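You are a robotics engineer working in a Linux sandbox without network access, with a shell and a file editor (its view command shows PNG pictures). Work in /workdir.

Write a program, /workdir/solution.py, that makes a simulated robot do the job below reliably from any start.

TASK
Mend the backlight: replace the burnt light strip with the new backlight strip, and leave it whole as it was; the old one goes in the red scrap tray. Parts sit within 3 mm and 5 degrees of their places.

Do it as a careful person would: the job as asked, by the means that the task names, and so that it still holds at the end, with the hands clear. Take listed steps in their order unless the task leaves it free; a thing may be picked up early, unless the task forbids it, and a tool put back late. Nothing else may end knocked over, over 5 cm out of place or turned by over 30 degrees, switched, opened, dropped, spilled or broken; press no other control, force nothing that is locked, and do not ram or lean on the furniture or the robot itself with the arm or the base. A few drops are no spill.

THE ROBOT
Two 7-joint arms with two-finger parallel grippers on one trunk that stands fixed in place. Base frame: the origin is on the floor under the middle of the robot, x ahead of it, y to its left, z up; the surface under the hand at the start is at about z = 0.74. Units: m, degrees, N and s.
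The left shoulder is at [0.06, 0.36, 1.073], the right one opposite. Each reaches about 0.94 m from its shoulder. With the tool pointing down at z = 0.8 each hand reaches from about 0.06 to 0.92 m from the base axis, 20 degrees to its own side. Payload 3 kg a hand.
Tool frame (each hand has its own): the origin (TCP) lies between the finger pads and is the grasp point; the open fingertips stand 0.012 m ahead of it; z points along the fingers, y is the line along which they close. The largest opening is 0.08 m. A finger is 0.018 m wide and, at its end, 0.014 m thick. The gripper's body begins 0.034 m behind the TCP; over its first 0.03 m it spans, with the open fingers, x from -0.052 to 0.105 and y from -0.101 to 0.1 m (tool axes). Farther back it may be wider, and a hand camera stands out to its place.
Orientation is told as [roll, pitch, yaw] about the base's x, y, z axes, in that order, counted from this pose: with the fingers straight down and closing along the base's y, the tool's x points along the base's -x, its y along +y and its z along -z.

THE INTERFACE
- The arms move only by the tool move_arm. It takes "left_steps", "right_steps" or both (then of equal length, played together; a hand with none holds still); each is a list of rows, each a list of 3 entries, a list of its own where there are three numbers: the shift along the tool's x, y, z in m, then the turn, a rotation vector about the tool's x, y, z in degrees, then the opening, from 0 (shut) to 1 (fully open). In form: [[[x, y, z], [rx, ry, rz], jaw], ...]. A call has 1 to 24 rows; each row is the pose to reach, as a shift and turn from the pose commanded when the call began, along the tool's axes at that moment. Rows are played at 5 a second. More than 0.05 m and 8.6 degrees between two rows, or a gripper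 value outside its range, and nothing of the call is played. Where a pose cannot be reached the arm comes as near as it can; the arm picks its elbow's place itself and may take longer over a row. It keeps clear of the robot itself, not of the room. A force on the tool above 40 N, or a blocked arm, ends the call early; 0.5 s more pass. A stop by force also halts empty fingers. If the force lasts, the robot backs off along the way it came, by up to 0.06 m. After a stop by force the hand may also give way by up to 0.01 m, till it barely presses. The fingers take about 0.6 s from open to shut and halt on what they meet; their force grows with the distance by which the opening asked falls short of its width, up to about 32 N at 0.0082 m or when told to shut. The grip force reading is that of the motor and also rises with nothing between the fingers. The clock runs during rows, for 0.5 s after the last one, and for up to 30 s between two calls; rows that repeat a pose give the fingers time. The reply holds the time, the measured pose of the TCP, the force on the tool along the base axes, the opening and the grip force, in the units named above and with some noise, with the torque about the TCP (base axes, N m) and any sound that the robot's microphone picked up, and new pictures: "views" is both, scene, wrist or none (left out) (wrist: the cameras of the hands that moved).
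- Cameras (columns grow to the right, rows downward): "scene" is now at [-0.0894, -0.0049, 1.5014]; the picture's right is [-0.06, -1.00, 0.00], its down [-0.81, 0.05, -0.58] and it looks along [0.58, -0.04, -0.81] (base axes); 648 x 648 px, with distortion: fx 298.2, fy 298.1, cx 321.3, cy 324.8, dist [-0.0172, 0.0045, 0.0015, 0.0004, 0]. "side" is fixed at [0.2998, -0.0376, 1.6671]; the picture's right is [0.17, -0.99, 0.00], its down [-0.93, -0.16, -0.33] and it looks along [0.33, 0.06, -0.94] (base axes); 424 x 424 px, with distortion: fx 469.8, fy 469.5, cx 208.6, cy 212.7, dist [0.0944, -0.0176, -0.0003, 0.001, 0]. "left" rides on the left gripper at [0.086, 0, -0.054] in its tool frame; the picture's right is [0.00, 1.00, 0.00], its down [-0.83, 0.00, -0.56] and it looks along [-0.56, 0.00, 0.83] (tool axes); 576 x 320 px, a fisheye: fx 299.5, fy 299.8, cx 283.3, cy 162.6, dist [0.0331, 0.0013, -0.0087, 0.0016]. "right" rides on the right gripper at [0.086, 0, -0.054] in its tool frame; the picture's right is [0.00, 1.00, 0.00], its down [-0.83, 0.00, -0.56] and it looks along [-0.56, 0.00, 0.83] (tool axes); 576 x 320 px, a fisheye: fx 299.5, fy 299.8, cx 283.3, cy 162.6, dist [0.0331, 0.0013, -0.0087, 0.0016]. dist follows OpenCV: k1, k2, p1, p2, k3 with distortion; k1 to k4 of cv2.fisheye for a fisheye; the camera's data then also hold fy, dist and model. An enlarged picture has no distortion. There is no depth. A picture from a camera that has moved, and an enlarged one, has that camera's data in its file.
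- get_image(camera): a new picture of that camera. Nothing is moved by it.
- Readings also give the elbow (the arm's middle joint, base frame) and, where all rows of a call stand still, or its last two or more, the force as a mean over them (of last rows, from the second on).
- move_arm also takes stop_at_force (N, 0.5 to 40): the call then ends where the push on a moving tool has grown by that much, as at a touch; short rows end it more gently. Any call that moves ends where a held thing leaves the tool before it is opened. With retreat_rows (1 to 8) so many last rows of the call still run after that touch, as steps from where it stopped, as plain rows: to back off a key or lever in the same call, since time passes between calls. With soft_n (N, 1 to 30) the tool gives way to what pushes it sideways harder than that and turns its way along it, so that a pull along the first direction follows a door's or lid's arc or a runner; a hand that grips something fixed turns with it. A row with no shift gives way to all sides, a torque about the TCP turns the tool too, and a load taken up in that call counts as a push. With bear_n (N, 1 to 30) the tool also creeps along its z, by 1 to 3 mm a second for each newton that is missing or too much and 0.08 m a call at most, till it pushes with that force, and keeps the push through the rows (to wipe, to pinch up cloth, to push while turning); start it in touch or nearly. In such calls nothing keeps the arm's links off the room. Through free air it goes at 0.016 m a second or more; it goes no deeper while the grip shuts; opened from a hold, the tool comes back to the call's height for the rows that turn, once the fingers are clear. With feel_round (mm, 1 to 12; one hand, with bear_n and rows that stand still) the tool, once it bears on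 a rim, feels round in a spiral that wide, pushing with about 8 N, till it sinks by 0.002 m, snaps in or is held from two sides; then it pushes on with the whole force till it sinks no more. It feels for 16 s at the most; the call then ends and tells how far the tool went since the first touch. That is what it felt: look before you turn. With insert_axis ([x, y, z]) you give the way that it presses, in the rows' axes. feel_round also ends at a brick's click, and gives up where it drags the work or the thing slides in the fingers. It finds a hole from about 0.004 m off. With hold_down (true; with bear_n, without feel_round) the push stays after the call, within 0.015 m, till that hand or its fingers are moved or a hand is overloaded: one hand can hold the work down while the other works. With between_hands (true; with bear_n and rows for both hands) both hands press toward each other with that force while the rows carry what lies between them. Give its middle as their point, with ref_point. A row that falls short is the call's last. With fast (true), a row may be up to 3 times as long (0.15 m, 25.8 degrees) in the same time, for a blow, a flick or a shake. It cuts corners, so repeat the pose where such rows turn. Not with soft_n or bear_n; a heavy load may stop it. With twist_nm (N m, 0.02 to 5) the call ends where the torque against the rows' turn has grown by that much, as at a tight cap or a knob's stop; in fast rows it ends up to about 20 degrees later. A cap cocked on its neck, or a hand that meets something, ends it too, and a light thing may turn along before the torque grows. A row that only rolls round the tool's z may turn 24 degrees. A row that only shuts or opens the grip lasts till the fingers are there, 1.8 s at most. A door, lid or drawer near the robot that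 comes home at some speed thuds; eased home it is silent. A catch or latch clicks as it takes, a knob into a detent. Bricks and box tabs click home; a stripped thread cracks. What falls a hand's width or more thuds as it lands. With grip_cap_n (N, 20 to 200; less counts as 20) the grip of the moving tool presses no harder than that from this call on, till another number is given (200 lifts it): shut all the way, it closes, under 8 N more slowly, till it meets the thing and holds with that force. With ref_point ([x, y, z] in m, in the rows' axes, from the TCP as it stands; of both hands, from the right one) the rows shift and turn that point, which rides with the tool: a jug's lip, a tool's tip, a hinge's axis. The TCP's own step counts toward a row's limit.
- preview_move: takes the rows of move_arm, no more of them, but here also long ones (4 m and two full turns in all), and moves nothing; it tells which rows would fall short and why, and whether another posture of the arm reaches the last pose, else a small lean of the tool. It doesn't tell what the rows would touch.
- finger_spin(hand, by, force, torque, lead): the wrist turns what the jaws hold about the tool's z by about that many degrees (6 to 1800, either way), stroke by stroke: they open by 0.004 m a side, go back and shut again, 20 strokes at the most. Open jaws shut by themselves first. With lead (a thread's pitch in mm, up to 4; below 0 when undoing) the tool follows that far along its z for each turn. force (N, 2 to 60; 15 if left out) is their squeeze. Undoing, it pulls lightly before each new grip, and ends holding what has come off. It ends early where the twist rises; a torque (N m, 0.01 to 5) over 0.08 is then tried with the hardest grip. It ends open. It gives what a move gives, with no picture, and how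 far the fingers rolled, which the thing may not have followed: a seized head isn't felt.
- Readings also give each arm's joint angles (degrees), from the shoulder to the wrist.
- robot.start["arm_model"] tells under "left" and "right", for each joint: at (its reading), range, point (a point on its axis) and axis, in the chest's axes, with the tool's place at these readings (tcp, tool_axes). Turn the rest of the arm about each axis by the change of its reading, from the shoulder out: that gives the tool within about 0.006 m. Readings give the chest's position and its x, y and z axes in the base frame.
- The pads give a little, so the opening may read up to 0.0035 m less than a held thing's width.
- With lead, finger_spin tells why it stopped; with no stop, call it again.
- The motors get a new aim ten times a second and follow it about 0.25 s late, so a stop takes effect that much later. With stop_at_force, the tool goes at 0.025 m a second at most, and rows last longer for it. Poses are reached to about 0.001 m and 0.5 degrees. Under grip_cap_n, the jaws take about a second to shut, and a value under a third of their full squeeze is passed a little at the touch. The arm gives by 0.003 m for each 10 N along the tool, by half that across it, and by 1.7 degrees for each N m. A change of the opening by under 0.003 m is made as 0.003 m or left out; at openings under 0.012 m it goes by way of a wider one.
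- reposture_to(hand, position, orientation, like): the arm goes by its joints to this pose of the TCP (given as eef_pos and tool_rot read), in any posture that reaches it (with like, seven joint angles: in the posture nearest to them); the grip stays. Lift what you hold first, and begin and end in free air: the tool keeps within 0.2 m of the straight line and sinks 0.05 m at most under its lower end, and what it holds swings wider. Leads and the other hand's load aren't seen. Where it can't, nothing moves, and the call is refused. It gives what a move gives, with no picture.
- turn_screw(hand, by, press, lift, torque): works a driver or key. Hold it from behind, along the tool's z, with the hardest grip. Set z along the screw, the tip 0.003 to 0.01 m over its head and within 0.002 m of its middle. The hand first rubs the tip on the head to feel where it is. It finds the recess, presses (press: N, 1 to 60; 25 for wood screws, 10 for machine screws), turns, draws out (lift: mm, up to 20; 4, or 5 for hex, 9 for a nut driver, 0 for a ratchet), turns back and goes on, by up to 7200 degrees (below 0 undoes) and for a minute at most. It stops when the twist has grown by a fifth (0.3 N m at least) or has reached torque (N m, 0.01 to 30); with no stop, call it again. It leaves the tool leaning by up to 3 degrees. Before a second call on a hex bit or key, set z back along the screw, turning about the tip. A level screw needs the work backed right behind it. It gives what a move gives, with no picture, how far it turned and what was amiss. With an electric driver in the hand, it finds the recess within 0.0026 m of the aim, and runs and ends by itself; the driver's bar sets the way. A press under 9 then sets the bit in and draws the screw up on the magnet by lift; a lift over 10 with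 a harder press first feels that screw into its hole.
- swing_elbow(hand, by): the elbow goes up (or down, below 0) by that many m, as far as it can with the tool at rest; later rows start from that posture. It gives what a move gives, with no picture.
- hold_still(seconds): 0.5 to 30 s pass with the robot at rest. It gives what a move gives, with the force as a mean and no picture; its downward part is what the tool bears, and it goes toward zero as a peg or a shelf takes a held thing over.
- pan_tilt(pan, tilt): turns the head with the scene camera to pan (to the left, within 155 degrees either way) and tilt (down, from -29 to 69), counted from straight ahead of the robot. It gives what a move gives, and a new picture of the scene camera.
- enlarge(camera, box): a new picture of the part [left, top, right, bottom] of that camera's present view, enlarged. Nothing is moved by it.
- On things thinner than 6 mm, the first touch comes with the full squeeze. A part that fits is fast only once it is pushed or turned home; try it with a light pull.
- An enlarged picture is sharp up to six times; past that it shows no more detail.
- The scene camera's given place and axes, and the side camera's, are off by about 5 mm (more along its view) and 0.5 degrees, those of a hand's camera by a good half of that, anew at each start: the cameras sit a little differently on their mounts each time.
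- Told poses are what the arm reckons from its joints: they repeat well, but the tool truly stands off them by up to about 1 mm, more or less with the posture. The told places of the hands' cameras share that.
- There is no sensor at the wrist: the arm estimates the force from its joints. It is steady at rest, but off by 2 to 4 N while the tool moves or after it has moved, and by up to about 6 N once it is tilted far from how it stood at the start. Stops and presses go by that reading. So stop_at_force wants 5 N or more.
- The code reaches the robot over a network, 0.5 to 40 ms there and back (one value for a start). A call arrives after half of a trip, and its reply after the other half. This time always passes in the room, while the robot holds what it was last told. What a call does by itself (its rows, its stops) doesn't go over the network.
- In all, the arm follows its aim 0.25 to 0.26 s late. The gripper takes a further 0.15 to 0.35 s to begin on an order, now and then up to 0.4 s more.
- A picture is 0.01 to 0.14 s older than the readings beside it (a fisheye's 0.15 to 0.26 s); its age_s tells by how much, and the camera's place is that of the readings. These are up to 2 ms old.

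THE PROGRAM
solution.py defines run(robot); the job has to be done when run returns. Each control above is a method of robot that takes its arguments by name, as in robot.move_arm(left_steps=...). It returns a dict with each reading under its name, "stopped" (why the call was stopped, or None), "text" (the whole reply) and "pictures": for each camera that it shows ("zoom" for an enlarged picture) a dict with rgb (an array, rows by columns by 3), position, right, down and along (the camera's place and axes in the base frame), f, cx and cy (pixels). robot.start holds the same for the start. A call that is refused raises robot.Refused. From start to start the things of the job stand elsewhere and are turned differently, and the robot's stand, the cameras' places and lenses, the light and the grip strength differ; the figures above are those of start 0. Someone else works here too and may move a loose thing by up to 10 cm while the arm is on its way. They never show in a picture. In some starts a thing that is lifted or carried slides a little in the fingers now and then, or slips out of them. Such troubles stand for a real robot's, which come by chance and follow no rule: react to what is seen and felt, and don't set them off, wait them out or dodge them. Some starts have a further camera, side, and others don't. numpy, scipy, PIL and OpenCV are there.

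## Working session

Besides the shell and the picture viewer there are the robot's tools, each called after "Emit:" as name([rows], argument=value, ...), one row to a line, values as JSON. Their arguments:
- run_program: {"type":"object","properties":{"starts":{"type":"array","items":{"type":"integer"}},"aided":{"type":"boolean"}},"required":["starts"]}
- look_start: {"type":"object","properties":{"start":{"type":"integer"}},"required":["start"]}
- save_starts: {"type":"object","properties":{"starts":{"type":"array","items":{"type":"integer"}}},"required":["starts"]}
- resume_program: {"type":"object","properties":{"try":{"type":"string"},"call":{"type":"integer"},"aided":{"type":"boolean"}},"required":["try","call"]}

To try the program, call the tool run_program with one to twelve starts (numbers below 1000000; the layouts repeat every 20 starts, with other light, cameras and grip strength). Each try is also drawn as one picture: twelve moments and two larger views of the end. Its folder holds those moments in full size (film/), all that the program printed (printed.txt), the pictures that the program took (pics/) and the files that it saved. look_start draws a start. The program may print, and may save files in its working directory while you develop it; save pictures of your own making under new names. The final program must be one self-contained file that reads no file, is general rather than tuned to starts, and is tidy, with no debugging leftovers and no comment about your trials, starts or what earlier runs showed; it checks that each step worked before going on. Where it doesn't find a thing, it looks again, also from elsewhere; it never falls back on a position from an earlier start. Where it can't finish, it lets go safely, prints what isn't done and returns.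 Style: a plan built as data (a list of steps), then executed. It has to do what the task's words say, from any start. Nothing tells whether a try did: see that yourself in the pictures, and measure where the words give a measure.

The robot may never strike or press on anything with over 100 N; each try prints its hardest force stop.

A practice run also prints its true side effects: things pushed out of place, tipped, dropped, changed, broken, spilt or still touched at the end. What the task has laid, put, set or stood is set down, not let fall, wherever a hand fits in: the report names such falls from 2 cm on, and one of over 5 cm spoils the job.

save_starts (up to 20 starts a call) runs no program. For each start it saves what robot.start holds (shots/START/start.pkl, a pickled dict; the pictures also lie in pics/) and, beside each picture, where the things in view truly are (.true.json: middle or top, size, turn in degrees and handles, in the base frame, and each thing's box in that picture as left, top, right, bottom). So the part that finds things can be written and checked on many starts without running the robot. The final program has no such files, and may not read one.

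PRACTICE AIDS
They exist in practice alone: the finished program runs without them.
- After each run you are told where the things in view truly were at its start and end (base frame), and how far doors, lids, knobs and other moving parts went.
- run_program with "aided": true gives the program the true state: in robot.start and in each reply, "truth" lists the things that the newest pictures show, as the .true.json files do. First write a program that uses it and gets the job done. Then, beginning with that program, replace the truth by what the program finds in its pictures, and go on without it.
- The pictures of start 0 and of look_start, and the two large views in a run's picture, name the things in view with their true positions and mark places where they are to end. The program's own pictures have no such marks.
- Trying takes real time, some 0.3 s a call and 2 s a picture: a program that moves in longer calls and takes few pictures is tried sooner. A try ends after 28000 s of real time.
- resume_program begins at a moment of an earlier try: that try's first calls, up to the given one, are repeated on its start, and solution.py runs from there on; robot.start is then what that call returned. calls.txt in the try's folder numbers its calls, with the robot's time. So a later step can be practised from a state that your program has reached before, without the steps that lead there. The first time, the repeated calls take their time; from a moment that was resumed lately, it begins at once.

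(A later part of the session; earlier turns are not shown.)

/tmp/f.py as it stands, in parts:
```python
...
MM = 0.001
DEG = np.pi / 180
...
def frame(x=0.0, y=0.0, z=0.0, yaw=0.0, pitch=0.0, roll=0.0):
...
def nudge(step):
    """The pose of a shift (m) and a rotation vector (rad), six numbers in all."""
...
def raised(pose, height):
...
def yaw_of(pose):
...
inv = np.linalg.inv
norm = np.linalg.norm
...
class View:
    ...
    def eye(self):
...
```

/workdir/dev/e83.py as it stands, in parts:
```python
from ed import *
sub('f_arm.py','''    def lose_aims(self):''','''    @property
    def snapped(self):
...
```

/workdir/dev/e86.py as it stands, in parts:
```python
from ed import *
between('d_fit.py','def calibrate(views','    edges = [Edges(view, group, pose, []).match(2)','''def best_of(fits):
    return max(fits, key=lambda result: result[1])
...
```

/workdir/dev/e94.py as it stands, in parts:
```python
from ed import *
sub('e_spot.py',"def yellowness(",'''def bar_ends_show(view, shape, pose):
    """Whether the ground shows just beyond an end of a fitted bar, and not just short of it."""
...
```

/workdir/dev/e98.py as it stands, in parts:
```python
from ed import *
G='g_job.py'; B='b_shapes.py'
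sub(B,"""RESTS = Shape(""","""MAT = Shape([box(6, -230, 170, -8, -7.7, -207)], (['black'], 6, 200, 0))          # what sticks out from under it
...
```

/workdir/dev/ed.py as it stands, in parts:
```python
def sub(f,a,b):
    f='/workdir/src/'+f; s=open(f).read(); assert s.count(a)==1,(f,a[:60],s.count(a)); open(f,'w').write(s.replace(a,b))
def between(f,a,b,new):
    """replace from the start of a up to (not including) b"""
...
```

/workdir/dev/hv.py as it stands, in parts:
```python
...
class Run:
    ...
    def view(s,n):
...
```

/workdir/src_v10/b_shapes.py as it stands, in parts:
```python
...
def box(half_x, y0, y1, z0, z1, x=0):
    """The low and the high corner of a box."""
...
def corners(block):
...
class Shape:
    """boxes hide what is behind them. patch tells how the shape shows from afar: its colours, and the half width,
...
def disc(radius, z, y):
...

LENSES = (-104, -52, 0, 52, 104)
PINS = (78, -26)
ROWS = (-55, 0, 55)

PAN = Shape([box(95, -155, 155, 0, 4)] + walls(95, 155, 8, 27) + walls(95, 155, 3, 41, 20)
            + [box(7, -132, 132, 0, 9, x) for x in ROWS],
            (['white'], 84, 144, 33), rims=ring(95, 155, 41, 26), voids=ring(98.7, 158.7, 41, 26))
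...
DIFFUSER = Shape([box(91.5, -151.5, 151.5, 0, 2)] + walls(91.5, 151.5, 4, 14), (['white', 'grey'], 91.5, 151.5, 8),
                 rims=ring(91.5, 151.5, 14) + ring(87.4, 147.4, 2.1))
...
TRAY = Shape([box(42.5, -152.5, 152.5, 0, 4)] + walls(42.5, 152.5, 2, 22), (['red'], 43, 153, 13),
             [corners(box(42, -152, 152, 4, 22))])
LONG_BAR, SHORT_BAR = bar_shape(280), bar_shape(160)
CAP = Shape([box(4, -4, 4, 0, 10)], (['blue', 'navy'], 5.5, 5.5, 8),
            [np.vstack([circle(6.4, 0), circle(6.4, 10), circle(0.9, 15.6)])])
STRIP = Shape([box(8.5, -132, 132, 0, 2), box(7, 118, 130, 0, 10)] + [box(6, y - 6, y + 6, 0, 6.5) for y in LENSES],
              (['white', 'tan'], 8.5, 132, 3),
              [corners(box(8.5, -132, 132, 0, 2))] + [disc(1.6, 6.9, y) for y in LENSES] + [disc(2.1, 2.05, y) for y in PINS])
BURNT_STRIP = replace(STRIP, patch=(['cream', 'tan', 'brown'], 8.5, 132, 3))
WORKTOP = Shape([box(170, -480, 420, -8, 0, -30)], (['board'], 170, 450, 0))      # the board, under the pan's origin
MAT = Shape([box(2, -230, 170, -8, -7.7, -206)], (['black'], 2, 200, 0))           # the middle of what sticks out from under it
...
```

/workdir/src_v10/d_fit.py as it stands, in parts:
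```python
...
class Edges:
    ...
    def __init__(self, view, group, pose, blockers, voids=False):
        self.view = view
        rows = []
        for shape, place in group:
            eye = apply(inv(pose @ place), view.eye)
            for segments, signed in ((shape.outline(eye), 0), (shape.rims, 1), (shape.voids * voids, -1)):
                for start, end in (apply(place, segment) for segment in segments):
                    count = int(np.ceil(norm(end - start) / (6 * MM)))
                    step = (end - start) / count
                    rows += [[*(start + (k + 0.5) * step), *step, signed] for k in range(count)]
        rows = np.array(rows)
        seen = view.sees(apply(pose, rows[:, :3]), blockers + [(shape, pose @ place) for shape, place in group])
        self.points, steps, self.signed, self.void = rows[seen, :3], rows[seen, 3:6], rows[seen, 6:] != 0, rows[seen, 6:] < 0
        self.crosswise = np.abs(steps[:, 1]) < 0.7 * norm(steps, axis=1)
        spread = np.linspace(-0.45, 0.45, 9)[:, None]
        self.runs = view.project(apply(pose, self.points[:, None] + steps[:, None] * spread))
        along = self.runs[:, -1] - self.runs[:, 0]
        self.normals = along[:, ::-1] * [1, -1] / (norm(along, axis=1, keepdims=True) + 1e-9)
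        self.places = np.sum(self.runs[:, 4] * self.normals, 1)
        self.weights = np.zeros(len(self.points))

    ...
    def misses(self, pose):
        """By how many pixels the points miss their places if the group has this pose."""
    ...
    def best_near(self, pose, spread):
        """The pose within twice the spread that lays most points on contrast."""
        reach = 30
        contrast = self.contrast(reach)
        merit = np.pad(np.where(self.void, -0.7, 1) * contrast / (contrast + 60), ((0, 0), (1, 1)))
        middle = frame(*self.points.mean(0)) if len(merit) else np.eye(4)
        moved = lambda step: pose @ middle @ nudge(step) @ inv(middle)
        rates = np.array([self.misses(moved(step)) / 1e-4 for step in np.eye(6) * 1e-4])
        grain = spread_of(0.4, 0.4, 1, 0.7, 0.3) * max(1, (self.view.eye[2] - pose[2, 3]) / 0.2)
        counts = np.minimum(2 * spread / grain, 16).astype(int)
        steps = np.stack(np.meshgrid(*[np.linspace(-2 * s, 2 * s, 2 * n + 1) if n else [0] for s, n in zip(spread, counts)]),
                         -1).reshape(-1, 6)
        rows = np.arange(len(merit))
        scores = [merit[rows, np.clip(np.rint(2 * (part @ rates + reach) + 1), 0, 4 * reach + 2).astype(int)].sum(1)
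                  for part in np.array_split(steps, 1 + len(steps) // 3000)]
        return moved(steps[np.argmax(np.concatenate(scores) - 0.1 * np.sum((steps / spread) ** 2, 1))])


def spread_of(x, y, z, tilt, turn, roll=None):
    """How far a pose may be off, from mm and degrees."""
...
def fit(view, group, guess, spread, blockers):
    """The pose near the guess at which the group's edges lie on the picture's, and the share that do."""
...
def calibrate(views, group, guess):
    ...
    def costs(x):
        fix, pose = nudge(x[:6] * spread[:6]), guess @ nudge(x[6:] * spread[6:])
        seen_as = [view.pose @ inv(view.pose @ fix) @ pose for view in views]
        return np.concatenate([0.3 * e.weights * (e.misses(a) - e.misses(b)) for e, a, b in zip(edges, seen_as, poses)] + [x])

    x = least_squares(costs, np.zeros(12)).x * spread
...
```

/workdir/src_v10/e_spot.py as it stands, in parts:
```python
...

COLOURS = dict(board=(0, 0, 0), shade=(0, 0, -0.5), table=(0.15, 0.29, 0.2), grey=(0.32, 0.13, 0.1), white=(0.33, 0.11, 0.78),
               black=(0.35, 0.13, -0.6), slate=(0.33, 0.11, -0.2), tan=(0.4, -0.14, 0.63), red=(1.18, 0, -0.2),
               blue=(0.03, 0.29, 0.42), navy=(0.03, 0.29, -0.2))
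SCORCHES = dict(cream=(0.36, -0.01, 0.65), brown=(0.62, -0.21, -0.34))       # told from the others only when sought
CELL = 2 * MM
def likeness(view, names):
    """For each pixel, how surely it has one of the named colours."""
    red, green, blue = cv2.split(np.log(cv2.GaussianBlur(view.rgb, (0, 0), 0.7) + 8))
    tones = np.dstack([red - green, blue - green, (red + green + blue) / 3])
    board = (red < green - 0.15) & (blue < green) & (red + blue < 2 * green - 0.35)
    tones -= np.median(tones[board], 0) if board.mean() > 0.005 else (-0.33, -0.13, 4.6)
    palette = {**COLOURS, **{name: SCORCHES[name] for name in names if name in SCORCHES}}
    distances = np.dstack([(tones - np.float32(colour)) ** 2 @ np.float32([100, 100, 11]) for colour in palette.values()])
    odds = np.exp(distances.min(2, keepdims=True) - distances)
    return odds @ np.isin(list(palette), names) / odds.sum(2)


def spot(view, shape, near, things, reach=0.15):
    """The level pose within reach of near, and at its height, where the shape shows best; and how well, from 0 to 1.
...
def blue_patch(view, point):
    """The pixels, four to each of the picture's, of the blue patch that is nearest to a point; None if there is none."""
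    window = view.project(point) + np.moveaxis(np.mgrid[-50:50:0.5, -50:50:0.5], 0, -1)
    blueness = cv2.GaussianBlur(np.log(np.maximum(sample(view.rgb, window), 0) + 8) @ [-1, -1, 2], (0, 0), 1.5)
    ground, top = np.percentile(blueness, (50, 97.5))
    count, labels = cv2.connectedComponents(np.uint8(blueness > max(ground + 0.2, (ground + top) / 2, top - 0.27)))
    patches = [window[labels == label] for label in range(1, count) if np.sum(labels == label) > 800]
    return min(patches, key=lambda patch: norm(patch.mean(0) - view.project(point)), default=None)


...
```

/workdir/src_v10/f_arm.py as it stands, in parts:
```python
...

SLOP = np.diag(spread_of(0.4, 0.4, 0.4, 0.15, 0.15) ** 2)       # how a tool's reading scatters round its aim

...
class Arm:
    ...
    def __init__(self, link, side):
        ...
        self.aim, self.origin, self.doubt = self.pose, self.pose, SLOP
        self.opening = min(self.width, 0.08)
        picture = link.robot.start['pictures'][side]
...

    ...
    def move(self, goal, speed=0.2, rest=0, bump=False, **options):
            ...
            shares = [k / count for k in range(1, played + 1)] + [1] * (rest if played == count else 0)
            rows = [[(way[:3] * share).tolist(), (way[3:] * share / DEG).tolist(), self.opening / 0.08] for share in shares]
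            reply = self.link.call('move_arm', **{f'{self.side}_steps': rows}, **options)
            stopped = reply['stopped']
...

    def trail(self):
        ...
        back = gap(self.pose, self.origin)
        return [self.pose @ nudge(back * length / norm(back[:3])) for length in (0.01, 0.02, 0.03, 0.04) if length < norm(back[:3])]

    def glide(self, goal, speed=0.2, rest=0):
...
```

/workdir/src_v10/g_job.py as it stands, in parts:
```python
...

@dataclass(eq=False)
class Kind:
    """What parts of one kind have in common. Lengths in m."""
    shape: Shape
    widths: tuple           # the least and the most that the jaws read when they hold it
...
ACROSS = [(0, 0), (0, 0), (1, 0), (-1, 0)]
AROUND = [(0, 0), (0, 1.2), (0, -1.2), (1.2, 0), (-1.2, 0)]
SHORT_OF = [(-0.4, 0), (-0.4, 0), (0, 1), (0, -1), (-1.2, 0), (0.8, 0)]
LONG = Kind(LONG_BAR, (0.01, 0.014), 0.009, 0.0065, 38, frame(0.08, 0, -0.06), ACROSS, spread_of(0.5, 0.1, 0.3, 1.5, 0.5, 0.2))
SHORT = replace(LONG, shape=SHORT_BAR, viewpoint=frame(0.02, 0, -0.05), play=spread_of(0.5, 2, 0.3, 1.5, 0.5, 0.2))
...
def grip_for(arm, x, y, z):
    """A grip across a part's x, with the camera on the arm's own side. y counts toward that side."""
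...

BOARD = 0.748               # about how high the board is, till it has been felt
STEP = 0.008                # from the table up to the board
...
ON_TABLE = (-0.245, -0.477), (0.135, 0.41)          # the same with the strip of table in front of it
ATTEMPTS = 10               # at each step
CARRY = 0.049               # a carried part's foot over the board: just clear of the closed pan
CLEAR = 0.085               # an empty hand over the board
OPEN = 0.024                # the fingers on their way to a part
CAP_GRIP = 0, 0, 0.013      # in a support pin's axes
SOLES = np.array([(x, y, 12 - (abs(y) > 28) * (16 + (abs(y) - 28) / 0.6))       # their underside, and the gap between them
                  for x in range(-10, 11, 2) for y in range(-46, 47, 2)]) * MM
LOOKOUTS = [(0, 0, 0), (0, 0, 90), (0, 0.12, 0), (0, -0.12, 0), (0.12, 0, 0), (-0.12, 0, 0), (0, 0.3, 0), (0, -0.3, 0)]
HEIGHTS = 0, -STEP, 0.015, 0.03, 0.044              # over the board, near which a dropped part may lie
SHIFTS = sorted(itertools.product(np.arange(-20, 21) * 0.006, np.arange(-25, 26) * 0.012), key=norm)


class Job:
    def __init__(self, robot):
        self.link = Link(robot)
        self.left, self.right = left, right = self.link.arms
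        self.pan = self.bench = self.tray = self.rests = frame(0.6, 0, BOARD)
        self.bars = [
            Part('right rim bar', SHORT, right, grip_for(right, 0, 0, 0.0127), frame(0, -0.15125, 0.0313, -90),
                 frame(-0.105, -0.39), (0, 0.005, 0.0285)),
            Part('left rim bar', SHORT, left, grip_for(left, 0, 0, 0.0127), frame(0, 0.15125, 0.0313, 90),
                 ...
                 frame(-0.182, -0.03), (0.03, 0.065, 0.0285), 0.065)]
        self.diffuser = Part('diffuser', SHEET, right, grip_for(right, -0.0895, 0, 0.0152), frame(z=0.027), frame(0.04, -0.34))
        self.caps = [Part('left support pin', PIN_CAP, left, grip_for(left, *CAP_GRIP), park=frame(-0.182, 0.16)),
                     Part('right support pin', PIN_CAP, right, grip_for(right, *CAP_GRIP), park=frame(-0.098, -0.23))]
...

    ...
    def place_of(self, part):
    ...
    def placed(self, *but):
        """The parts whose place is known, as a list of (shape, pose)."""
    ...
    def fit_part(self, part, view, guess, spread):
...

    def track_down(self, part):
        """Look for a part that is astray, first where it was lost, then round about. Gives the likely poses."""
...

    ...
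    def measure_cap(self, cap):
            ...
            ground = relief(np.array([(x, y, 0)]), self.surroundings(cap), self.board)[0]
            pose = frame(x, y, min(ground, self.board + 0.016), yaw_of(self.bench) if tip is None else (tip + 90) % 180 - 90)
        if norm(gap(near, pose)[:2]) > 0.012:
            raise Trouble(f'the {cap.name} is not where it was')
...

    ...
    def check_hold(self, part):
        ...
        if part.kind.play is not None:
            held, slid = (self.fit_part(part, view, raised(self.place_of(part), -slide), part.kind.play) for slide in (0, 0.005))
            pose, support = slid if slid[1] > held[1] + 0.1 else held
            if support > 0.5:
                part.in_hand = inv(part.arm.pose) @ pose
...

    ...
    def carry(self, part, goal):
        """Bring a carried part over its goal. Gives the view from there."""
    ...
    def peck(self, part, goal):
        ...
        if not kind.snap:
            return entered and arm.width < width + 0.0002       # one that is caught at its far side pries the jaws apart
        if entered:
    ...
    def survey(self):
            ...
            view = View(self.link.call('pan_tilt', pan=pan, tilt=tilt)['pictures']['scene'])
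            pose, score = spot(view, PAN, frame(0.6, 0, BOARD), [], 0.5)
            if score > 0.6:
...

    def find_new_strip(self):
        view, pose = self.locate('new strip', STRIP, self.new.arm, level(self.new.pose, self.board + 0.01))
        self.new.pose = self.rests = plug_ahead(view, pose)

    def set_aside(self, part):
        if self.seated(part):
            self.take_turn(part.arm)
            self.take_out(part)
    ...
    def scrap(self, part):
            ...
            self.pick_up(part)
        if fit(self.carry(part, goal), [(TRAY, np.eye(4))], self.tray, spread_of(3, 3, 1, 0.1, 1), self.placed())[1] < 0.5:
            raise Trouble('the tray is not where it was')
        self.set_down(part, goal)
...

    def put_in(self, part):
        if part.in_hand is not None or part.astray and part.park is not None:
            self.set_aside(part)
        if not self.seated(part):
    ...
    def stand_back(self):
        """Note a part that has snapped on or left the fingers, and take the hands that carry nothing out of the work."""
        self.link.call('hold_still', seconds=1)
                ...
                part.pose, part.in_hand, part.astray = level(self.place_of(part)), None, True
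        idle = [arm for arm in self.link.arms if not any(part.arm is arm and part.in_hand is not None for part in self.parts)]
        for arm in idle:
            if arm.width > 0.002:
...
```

```bash
cd /workdir && for f in runs/030_start1 runs/035_start1; do tail -4 $f/log.txt | cut -c1-200; done
cd dev && cat > e99.py <<'E'
from ed import *
G='g_job.py'; B='b_shapes.py'; D='d_fit.py'; S='e_spot.py'; A='f_arm.py'
sub(B,"""              [corners(box(8.5, -132, 132, 0, 2))] + [disc(1.6, 6.9, y) for y in LENSES] + [disc(2.1, 2.05, y) for y in PINS])""",
"""              [corners(box(8.5, -132, 132, 0, 2))]
              + [disc(1.6, 6.9, y) for y in LENSES] + [disc(2.1, 2.05, y) for y in PINS])""")
between(B,"WORKTOP = Shape(","\n\n","""RESTS = Shape([box(15, y - 4, y + 4, -10, 0) for y in (-94, 0, 94)], (['tan'], 15, 98, 0))      # under the new strip

# The board, and the dark mat that sticks out from under its near edge, with the origin of the pan that stands on them.
WORKTOP = Shape([box(170, -480, 420, -8, 0, -30)], (['board'], 170, 450, 0))
MAT = Shape([box(2, -230, 170, -8, -7.7, -206)], (['black'], 2, 200, 0))""") if False else None
s=open('/workdir/src/'+B).read(); i=s.index('WORKTOP = Shape(')
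open('/workdir/src/'+B,'w').write(s[:i]+"""RESTS = Shape([box(15, y - 4, y + 4, -10, 0) for y in (-94, 0, 94)], (['tan'], 15, 98, 0))      # under the new strip

# The board, and the dark mat that sticks out from under its near edge; both have the origin of the pan on top of them.
WORKTOP = Shape([box(170, -480, 420, -8, 0, -30)], (['board'], 170, 450, 0))
MAT = Shape([box(2, -230, 170, -8, -7.7, -206)], (['black'], 2, 200, 0))
""")
sub(B,"""LENSES = (-104, -52, 0, 52, 104)
PINS = (78, -26)
ROWS = (-55, 0, 55)
""","""LENSES = (-104, -52, 0, 52, 104)        # along a strip
PINS = (78, -26)
ROWS = (-55, 0, 55)                     # across the pan
""")
sub(D,"""        self.points, steps, self.signed, self.void = rows[seen, :3], rows[seen, 3:6], rows[seen, 6:] != 0, rows[seen, 6:] < 0
""","""        self.points, steps = rows[seen, :3], rows[seen, 3:6]
        self.signed, self.void = rows[seen, 6:] != 0, rows[seen, 6:] < 0
""")
between(D,"        moved = lambda step","        rows = np.arange(len(merit))","""
        def moved(step):
            return pose @ middle @ nudge(step) @ inv(middle)

        rates = np.array([self.misses(moved(step)) / 1e-4 for step in np.eye(6) * 1e-4])
        grain = spread_of(0.4, 0.4, 1, 0.7, 0.3) * max(1, (self.view.eye[2] - pose[2, 3]) / 0.2)
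        counts = np.minimum(2 * spread / grain, 16).astype(int)
        axes = [np.linspace(-2 * s, 2 * s, 2 * n + 1) if n else [0] for s, n in zip(spread, counts)]
        steps = np.stack(np.meshgrid(*axes), -1).reshape(-1, 6)
""")
sub(D,"""        return np.concatenate([0.3 * e.weights * (e.misses(a) - e.misses(b)) for e, a, b in zip(edges, seen_as, poses)] + [x])
""","""        misfits = [0.3 * e.weights * (e.misses(a) - e.misses(b)) for e, a, b in zip(edges, seen_as, poses)]
        return np.concatenate(misfits + [x])
""")
between(S,"COLOURS = dict(","SCORCHES =","""COLOURS = dict(board=(0, 0, 0), shade=(0, 0, -0.5), table=(0.15, 0.29, 0.2), grey=(0.32, 0.13, 0.1),
               white=(0.33, 0.11, 0.78), black=(0.35, 0.13, -0.6), slate=(0.33, 0.11, -0.2), tan=(0.4, -0.14, 0.63),
               red=(1.18, 0, -0.2), blue=(0.03, 0.29, 0.42), navy=(0.03, 0.29, -0.2))
""")
sub(S,"""    distances = np.dstack([(tones - np.float32(colour)) ** 2 @ np.float32([100, 100, 11]) for colour in palette.values()])
""","""    weights = np.float32([100, 100, 11])
    distances = np.dstack([(tones - np.float32(colour)) ** 2 @ weights for colour in palette.values()])
""")
sub(S,"of the blue patch that is nearest to a point; None","of the blue patch nearest to a point; None")
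sub(A,"""            rows = [[(way[:3] * share).tolist(), (way[3:] * share / DEG).tolist(), self.opening / 0.08] for share in shares]
""","""            rows = [[(way[:3] * share).tolist(), (way[3:] * share / DEG).tolist(), self.opening / WIDEST]
                    for share in shares]
""")
sub(A,"min(self.width, 0.08)","min(self.width, WIDEST)")
sub(A,"SLOP = np.diag(","WIDEST = 0.08                                                   # the fingers' opening\nSLOP = np.diag(")
sub(A,"""        return [self.pose @ nudge(back * length / norm(back[:3])) for length in (0.01, 0.02, 0.03, 0.04) if length < norm(back[:3])]
""","""        whole = norm(back[:3])
        return [self.pose @ nudge(back * length / whole) for length in (0.01, 0.02, 0.03, 0.04) if length < whole]
""")
between(G,"LONG = Kind(","\n\n@dataclass(eq=False)\nclass Part","""
LONG = Kind(LONG_BAR, widths=(0.01, 0.014), entry=0.009, inside=0.0065, snap=38, viewpoint=frame(0.08, 0, -0.06),
            pecks=ACROSS, play=spread_of(0.5, 0.1, 0.3, 1.5, 0.5, 0.2))
SHORT = replace(LONG, shape=SHORT_BAR, viewpoint=frame(0.02, 0, -0.05), play=spread_of(0.5, 2, 0.3, 1.5, 0.5, 0.2))
SHEET = Kind(DIFFUSER, widths=(0.002, 0.006), entry=0.014, inside=0.003, snap=0, viewpoint=frame(-0.04, 0, -0.06),
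             pecks=SHORT_OF, dig=0.016, droop=0.03)
LIGHT = Kind(STRIP, widths=(0.0145, 0.0185), entry=0.008, inside=0.003, snap=0, viewpoint=frame(0.02, 0, -0.05),
             pecks=AROUND, play=spread_of(0.8, 1.5, 1.5, 1.5, 0.5, 0.5))
PIN_CAP = Kind(CAP, widths=(0.0105, 0.0145), entry=0.0065, inside=0.0053, snap=16, viewpoint=frame(-0.056, 0, -0.07),
               pecks=AROUND, leeway=0.005, dig=0.006)
TOPPLED = [replace(PIN_CAP, widths=(0.0105, 0.0175), snap=0, leans=leans) for leans in ((42, -22), (-22, 42))]
""")
between(G,"BOARD = 0.748","\n\nclass Job","""ATTEMPTS = 10               # at each step
BOARD = 0.748               # about how high the board is, till it has been felt
STEP = 0.008                # from the table up to the board
CARRY = 0.049               # a carried part's foot over the board: just clear of the closed pan
CLEAR = 0.085               # an empty hand over the board
OPEN = 0.024                # the fingers on their way to a part
CAP_GRIP = 0, 0, 0.013      # in a support pin's axes
AHEAD = frame(0.6, 0, BOARD)                        # where the first search begins
ON_BOARD = (-0.197, -0.477), (0.135, 0.41)          # from corner to corner, in the axes of the pan as first found
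ON_TABLE = (-0.245, -0.477), (0.135, 0.41)          # the same with the strip of table in front of it
HEIGHTS = 0, -STEP, 0.015, 0.03, 0.044              # over the board, near which a dropped part may lie

# The underside of the open fingers and of the gap between them, in the tool's axes.
SOLES = np.array([(x, y, 12 - (abs(y) > 28) * (16 + (abs(y) - 28) / 0.6))
                  for x in range(-10, 11, 2) for y in range(-46, 47, 2)]) * MM
# The places, and turns of the camera, from which a search goes on round where it began.
LOOKOUTS = [(0, 0, 0), (0, 0, 90), (0, 0.12, 0), (0, -0.12, 0), (0.12, 0, 0), (-0.12, 0, 0), (0, 0.3, 0), (0, -0.3, 0)]
# The shifts, the least first, that are tried to find room for a part.
SHIFTS = sorted(itertools.product(np.arange(-20, 21) * 0.006, np.arange(-25, 26) * 0.012), key=norm)
""")
sub(G,"self.tray = self.rests = frame(0.6, 0, BOARD)","self.tray = self.rests = AHEAD")
sub(G,"spot(view, PAN, frame(0.6, 0, BOARD), [], 0.5)","spot(view, PAN, AHEAD, [], 0.5)")
sub(G,"""class Job:
    def __init__""","""class Job:
    \"\"\"What is known of the work, and the steps that do it.

    pan is the pan's latest pose, bench its first one, to which the board and the places for parts are tied.\"\"\"

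    def __init__""")
sub(G,"""grip_for(right, -0.0895, 0, 0.0152), frame(z=0.027), frame(0.04, -0.34))""","""grip_for(right, -0.0895, 0, 0.0152), frame(z=0.027),
                             frame(0.04, -0.34))""")
sub(G,"""            pose = frame(x, y, min(ground, self.board + 0.016), yaw_of(self.bench) if tip is None else (tip + 90) % 180 - 90)
""","""            yaw = yaw_of(self.bench) if tip is None else (tip + 90) % 180 - 90
            pose = frame(x, y, min(ground, self.board + 0.016), yaw)
""")
sub(G,"""Grip a loose part, or slide it clear if the fingers have no room. One that was astray stays so till it is set down.\"\"\"""","""Grip a loose part, or slide it clear if the fingers have no room.

        One that was astray stays so till it is set down.\"\"\"""")
sub(G,"""            held, slid = (self.fit_part(part, view, raised(self.place_of(part), -slide), part.kind.play) for slide in (0, 0.005))
""","""            held, slid = (self.fit_part(part, view, raised(self.place_of(part), -slide), part.kind.play)
                          for slide in (0, 0.005))
""")
sub(G,"# one that is caught at its far side pries the jaws apart","# one caught at its far side pries the jaws apart")
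sub(G,"""        if fit(self.carry(part, goal), [(TRAY, np.eye(4))], self.tray, spread_of(3, 3, 1, 0.1, 1), self.placed())[1] < 0.5:
""","""        view = self.carry(part, goal)
        if fit(view, [(TRAY, np.eye(4))], self.tray, spread_of(3, 3, 1, 0.1, 1), self.placed())[1] < 0.5:
""")
sub(G,"and take the hands that carry nothing out of the work.","and take the empty hands out of the work.")
sub(G,"""        idle = [arm for arm in self.link.arms if not any(part.arm is arm and part.in_hand is not None for part in self.parts)]
""","""        busy = [part.arm for part in self.parts if part.in_hand is not None]
        idle = [arm for arm in self.link.arms if arm not in busy]
""")
sub(G,"""        \"\"\"With the arms aside, find the pan, the tray and the new strip roughly with the head's camera.\"\"\"""","""        \"\"\"With the arms aside, let the head's camera tell the hands where to search for the pan, tray and new strip.\"\"\"""")
sub(G,"""    def find_new_strip(self):
""","""    def find_new_strip(self):
        \"\"\"Find the new strip on its rests, and which way round it lies.\"\"\"
""")
sub(G,"""    def set_aside(self, part):
""","""    def set_aside(self, part):
        \"\"\"Lay a part where it is to wait: from its seat, from the fingers or from where it has strayed.\"\"\"
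""")
sub(G,"""    def put_in(self, part):
""","""    def put_in(self, part):
        \"\"\"Seat a part that waits. One that has strayed is laid straight first, to be gripped anew.\"\"\"
""")
sub(G,"""    def track_down(self, part):""","""    def track_down(self, part):""")
E
python e99.py; cd ..; cat src/*.py > /tmp/f.py; python -c "import ast;ast.parse(open('/tmp/f.py').read())"; for f in src/*.py; do awk -v f=$f 'length>120{print f":"NR": "length": "$0}' $f; done; diff <(cat src_v10/*.py) /tmp/f.py | grep -c '^>' ; tail -12 src/b_shapes.py; sed -n 1,12p src/f_arm.py
```

```text
    try: _run(robot); log('END',robot.hold_still(seconds=.5)['clock'],[(np.round(np.mean(DBG[k],0),2),np.round(np.std(DBG[k],0),2)) for k in ('swleft','swright')])
                                                                                         ~~~^^^
KeyError: 'swright'

    if after: after(self,r,*a)
              ~~~~~^^^^^^^^^^^
TypeError: <lambda>() takes 4 positional arguments but 5 were given

75
CAP = Shape([box(4, -4, 4, 0, 10)], (['blue', 'navy'], 5.5, 5.5, 8),
            [np.vstack([circle(6.4, 0), circle(6.4, 10), circle(0.9, 15.6)])])
STRIP = Shape([box(8.5, -132, 132, 0, 2), box(7, 118, 130, 0, 10)] + [box(6, y - 6, y + 6, 0, 6.5) for y in LENSES],
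              (['white', 'tan'], 8.5, 132, 3),
              [corners(box(8.5, -132, 132, 0, 2))]
              + [disc(1.6, 6.9, y) for y in LENSES] + [disc(2.1, 2.05, y) for y in PINS])
BURNT_STRIP = replace(STRIP, patch=(['cream', 'tan', 'brown'], 8.5, 132, 3))
RESTS = Shape([box(15, y - 4, y + 4, -10, 0) for y in (-94, 0, 94)], (['tan'], 15, 98, 0))      # under the new strip

# The board, and the dark mat that sticks out from under its near edge; both have the origin of the pan on top of them.
WORKTOP = Shape([box(170, -480, 420, -8, 0, -30)], (['board'], 170, 450, 0))
MAT = Shape([box(2, -230, 170, -8, -7.7, -206)], (['black'], 2, 200, 0))


# ---------------------------------------------------------------- the arms

WIDEST = 0.08                                                   # the fingers' opening
SLOP = np.diag(spread_of(0.4, 0.4, 0.4, 0.15, 0.15) ** 2)       # how a tool's reading scatters round its aim


class Trouble(Exception):
    """A step did not go as it should."""
```

```bash
cd /workdir && cat src/*.py > solution.py && python -c "import solution" && grep -n "open(\|truth\|pickle\|log(" solution.py | grep -v "np.log"; wc -l solution.py; md5sum solution.py
```

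```text
1482 solution.py
adfc7e5aaf860d9ff71082ab62261d3d  solution.py
```

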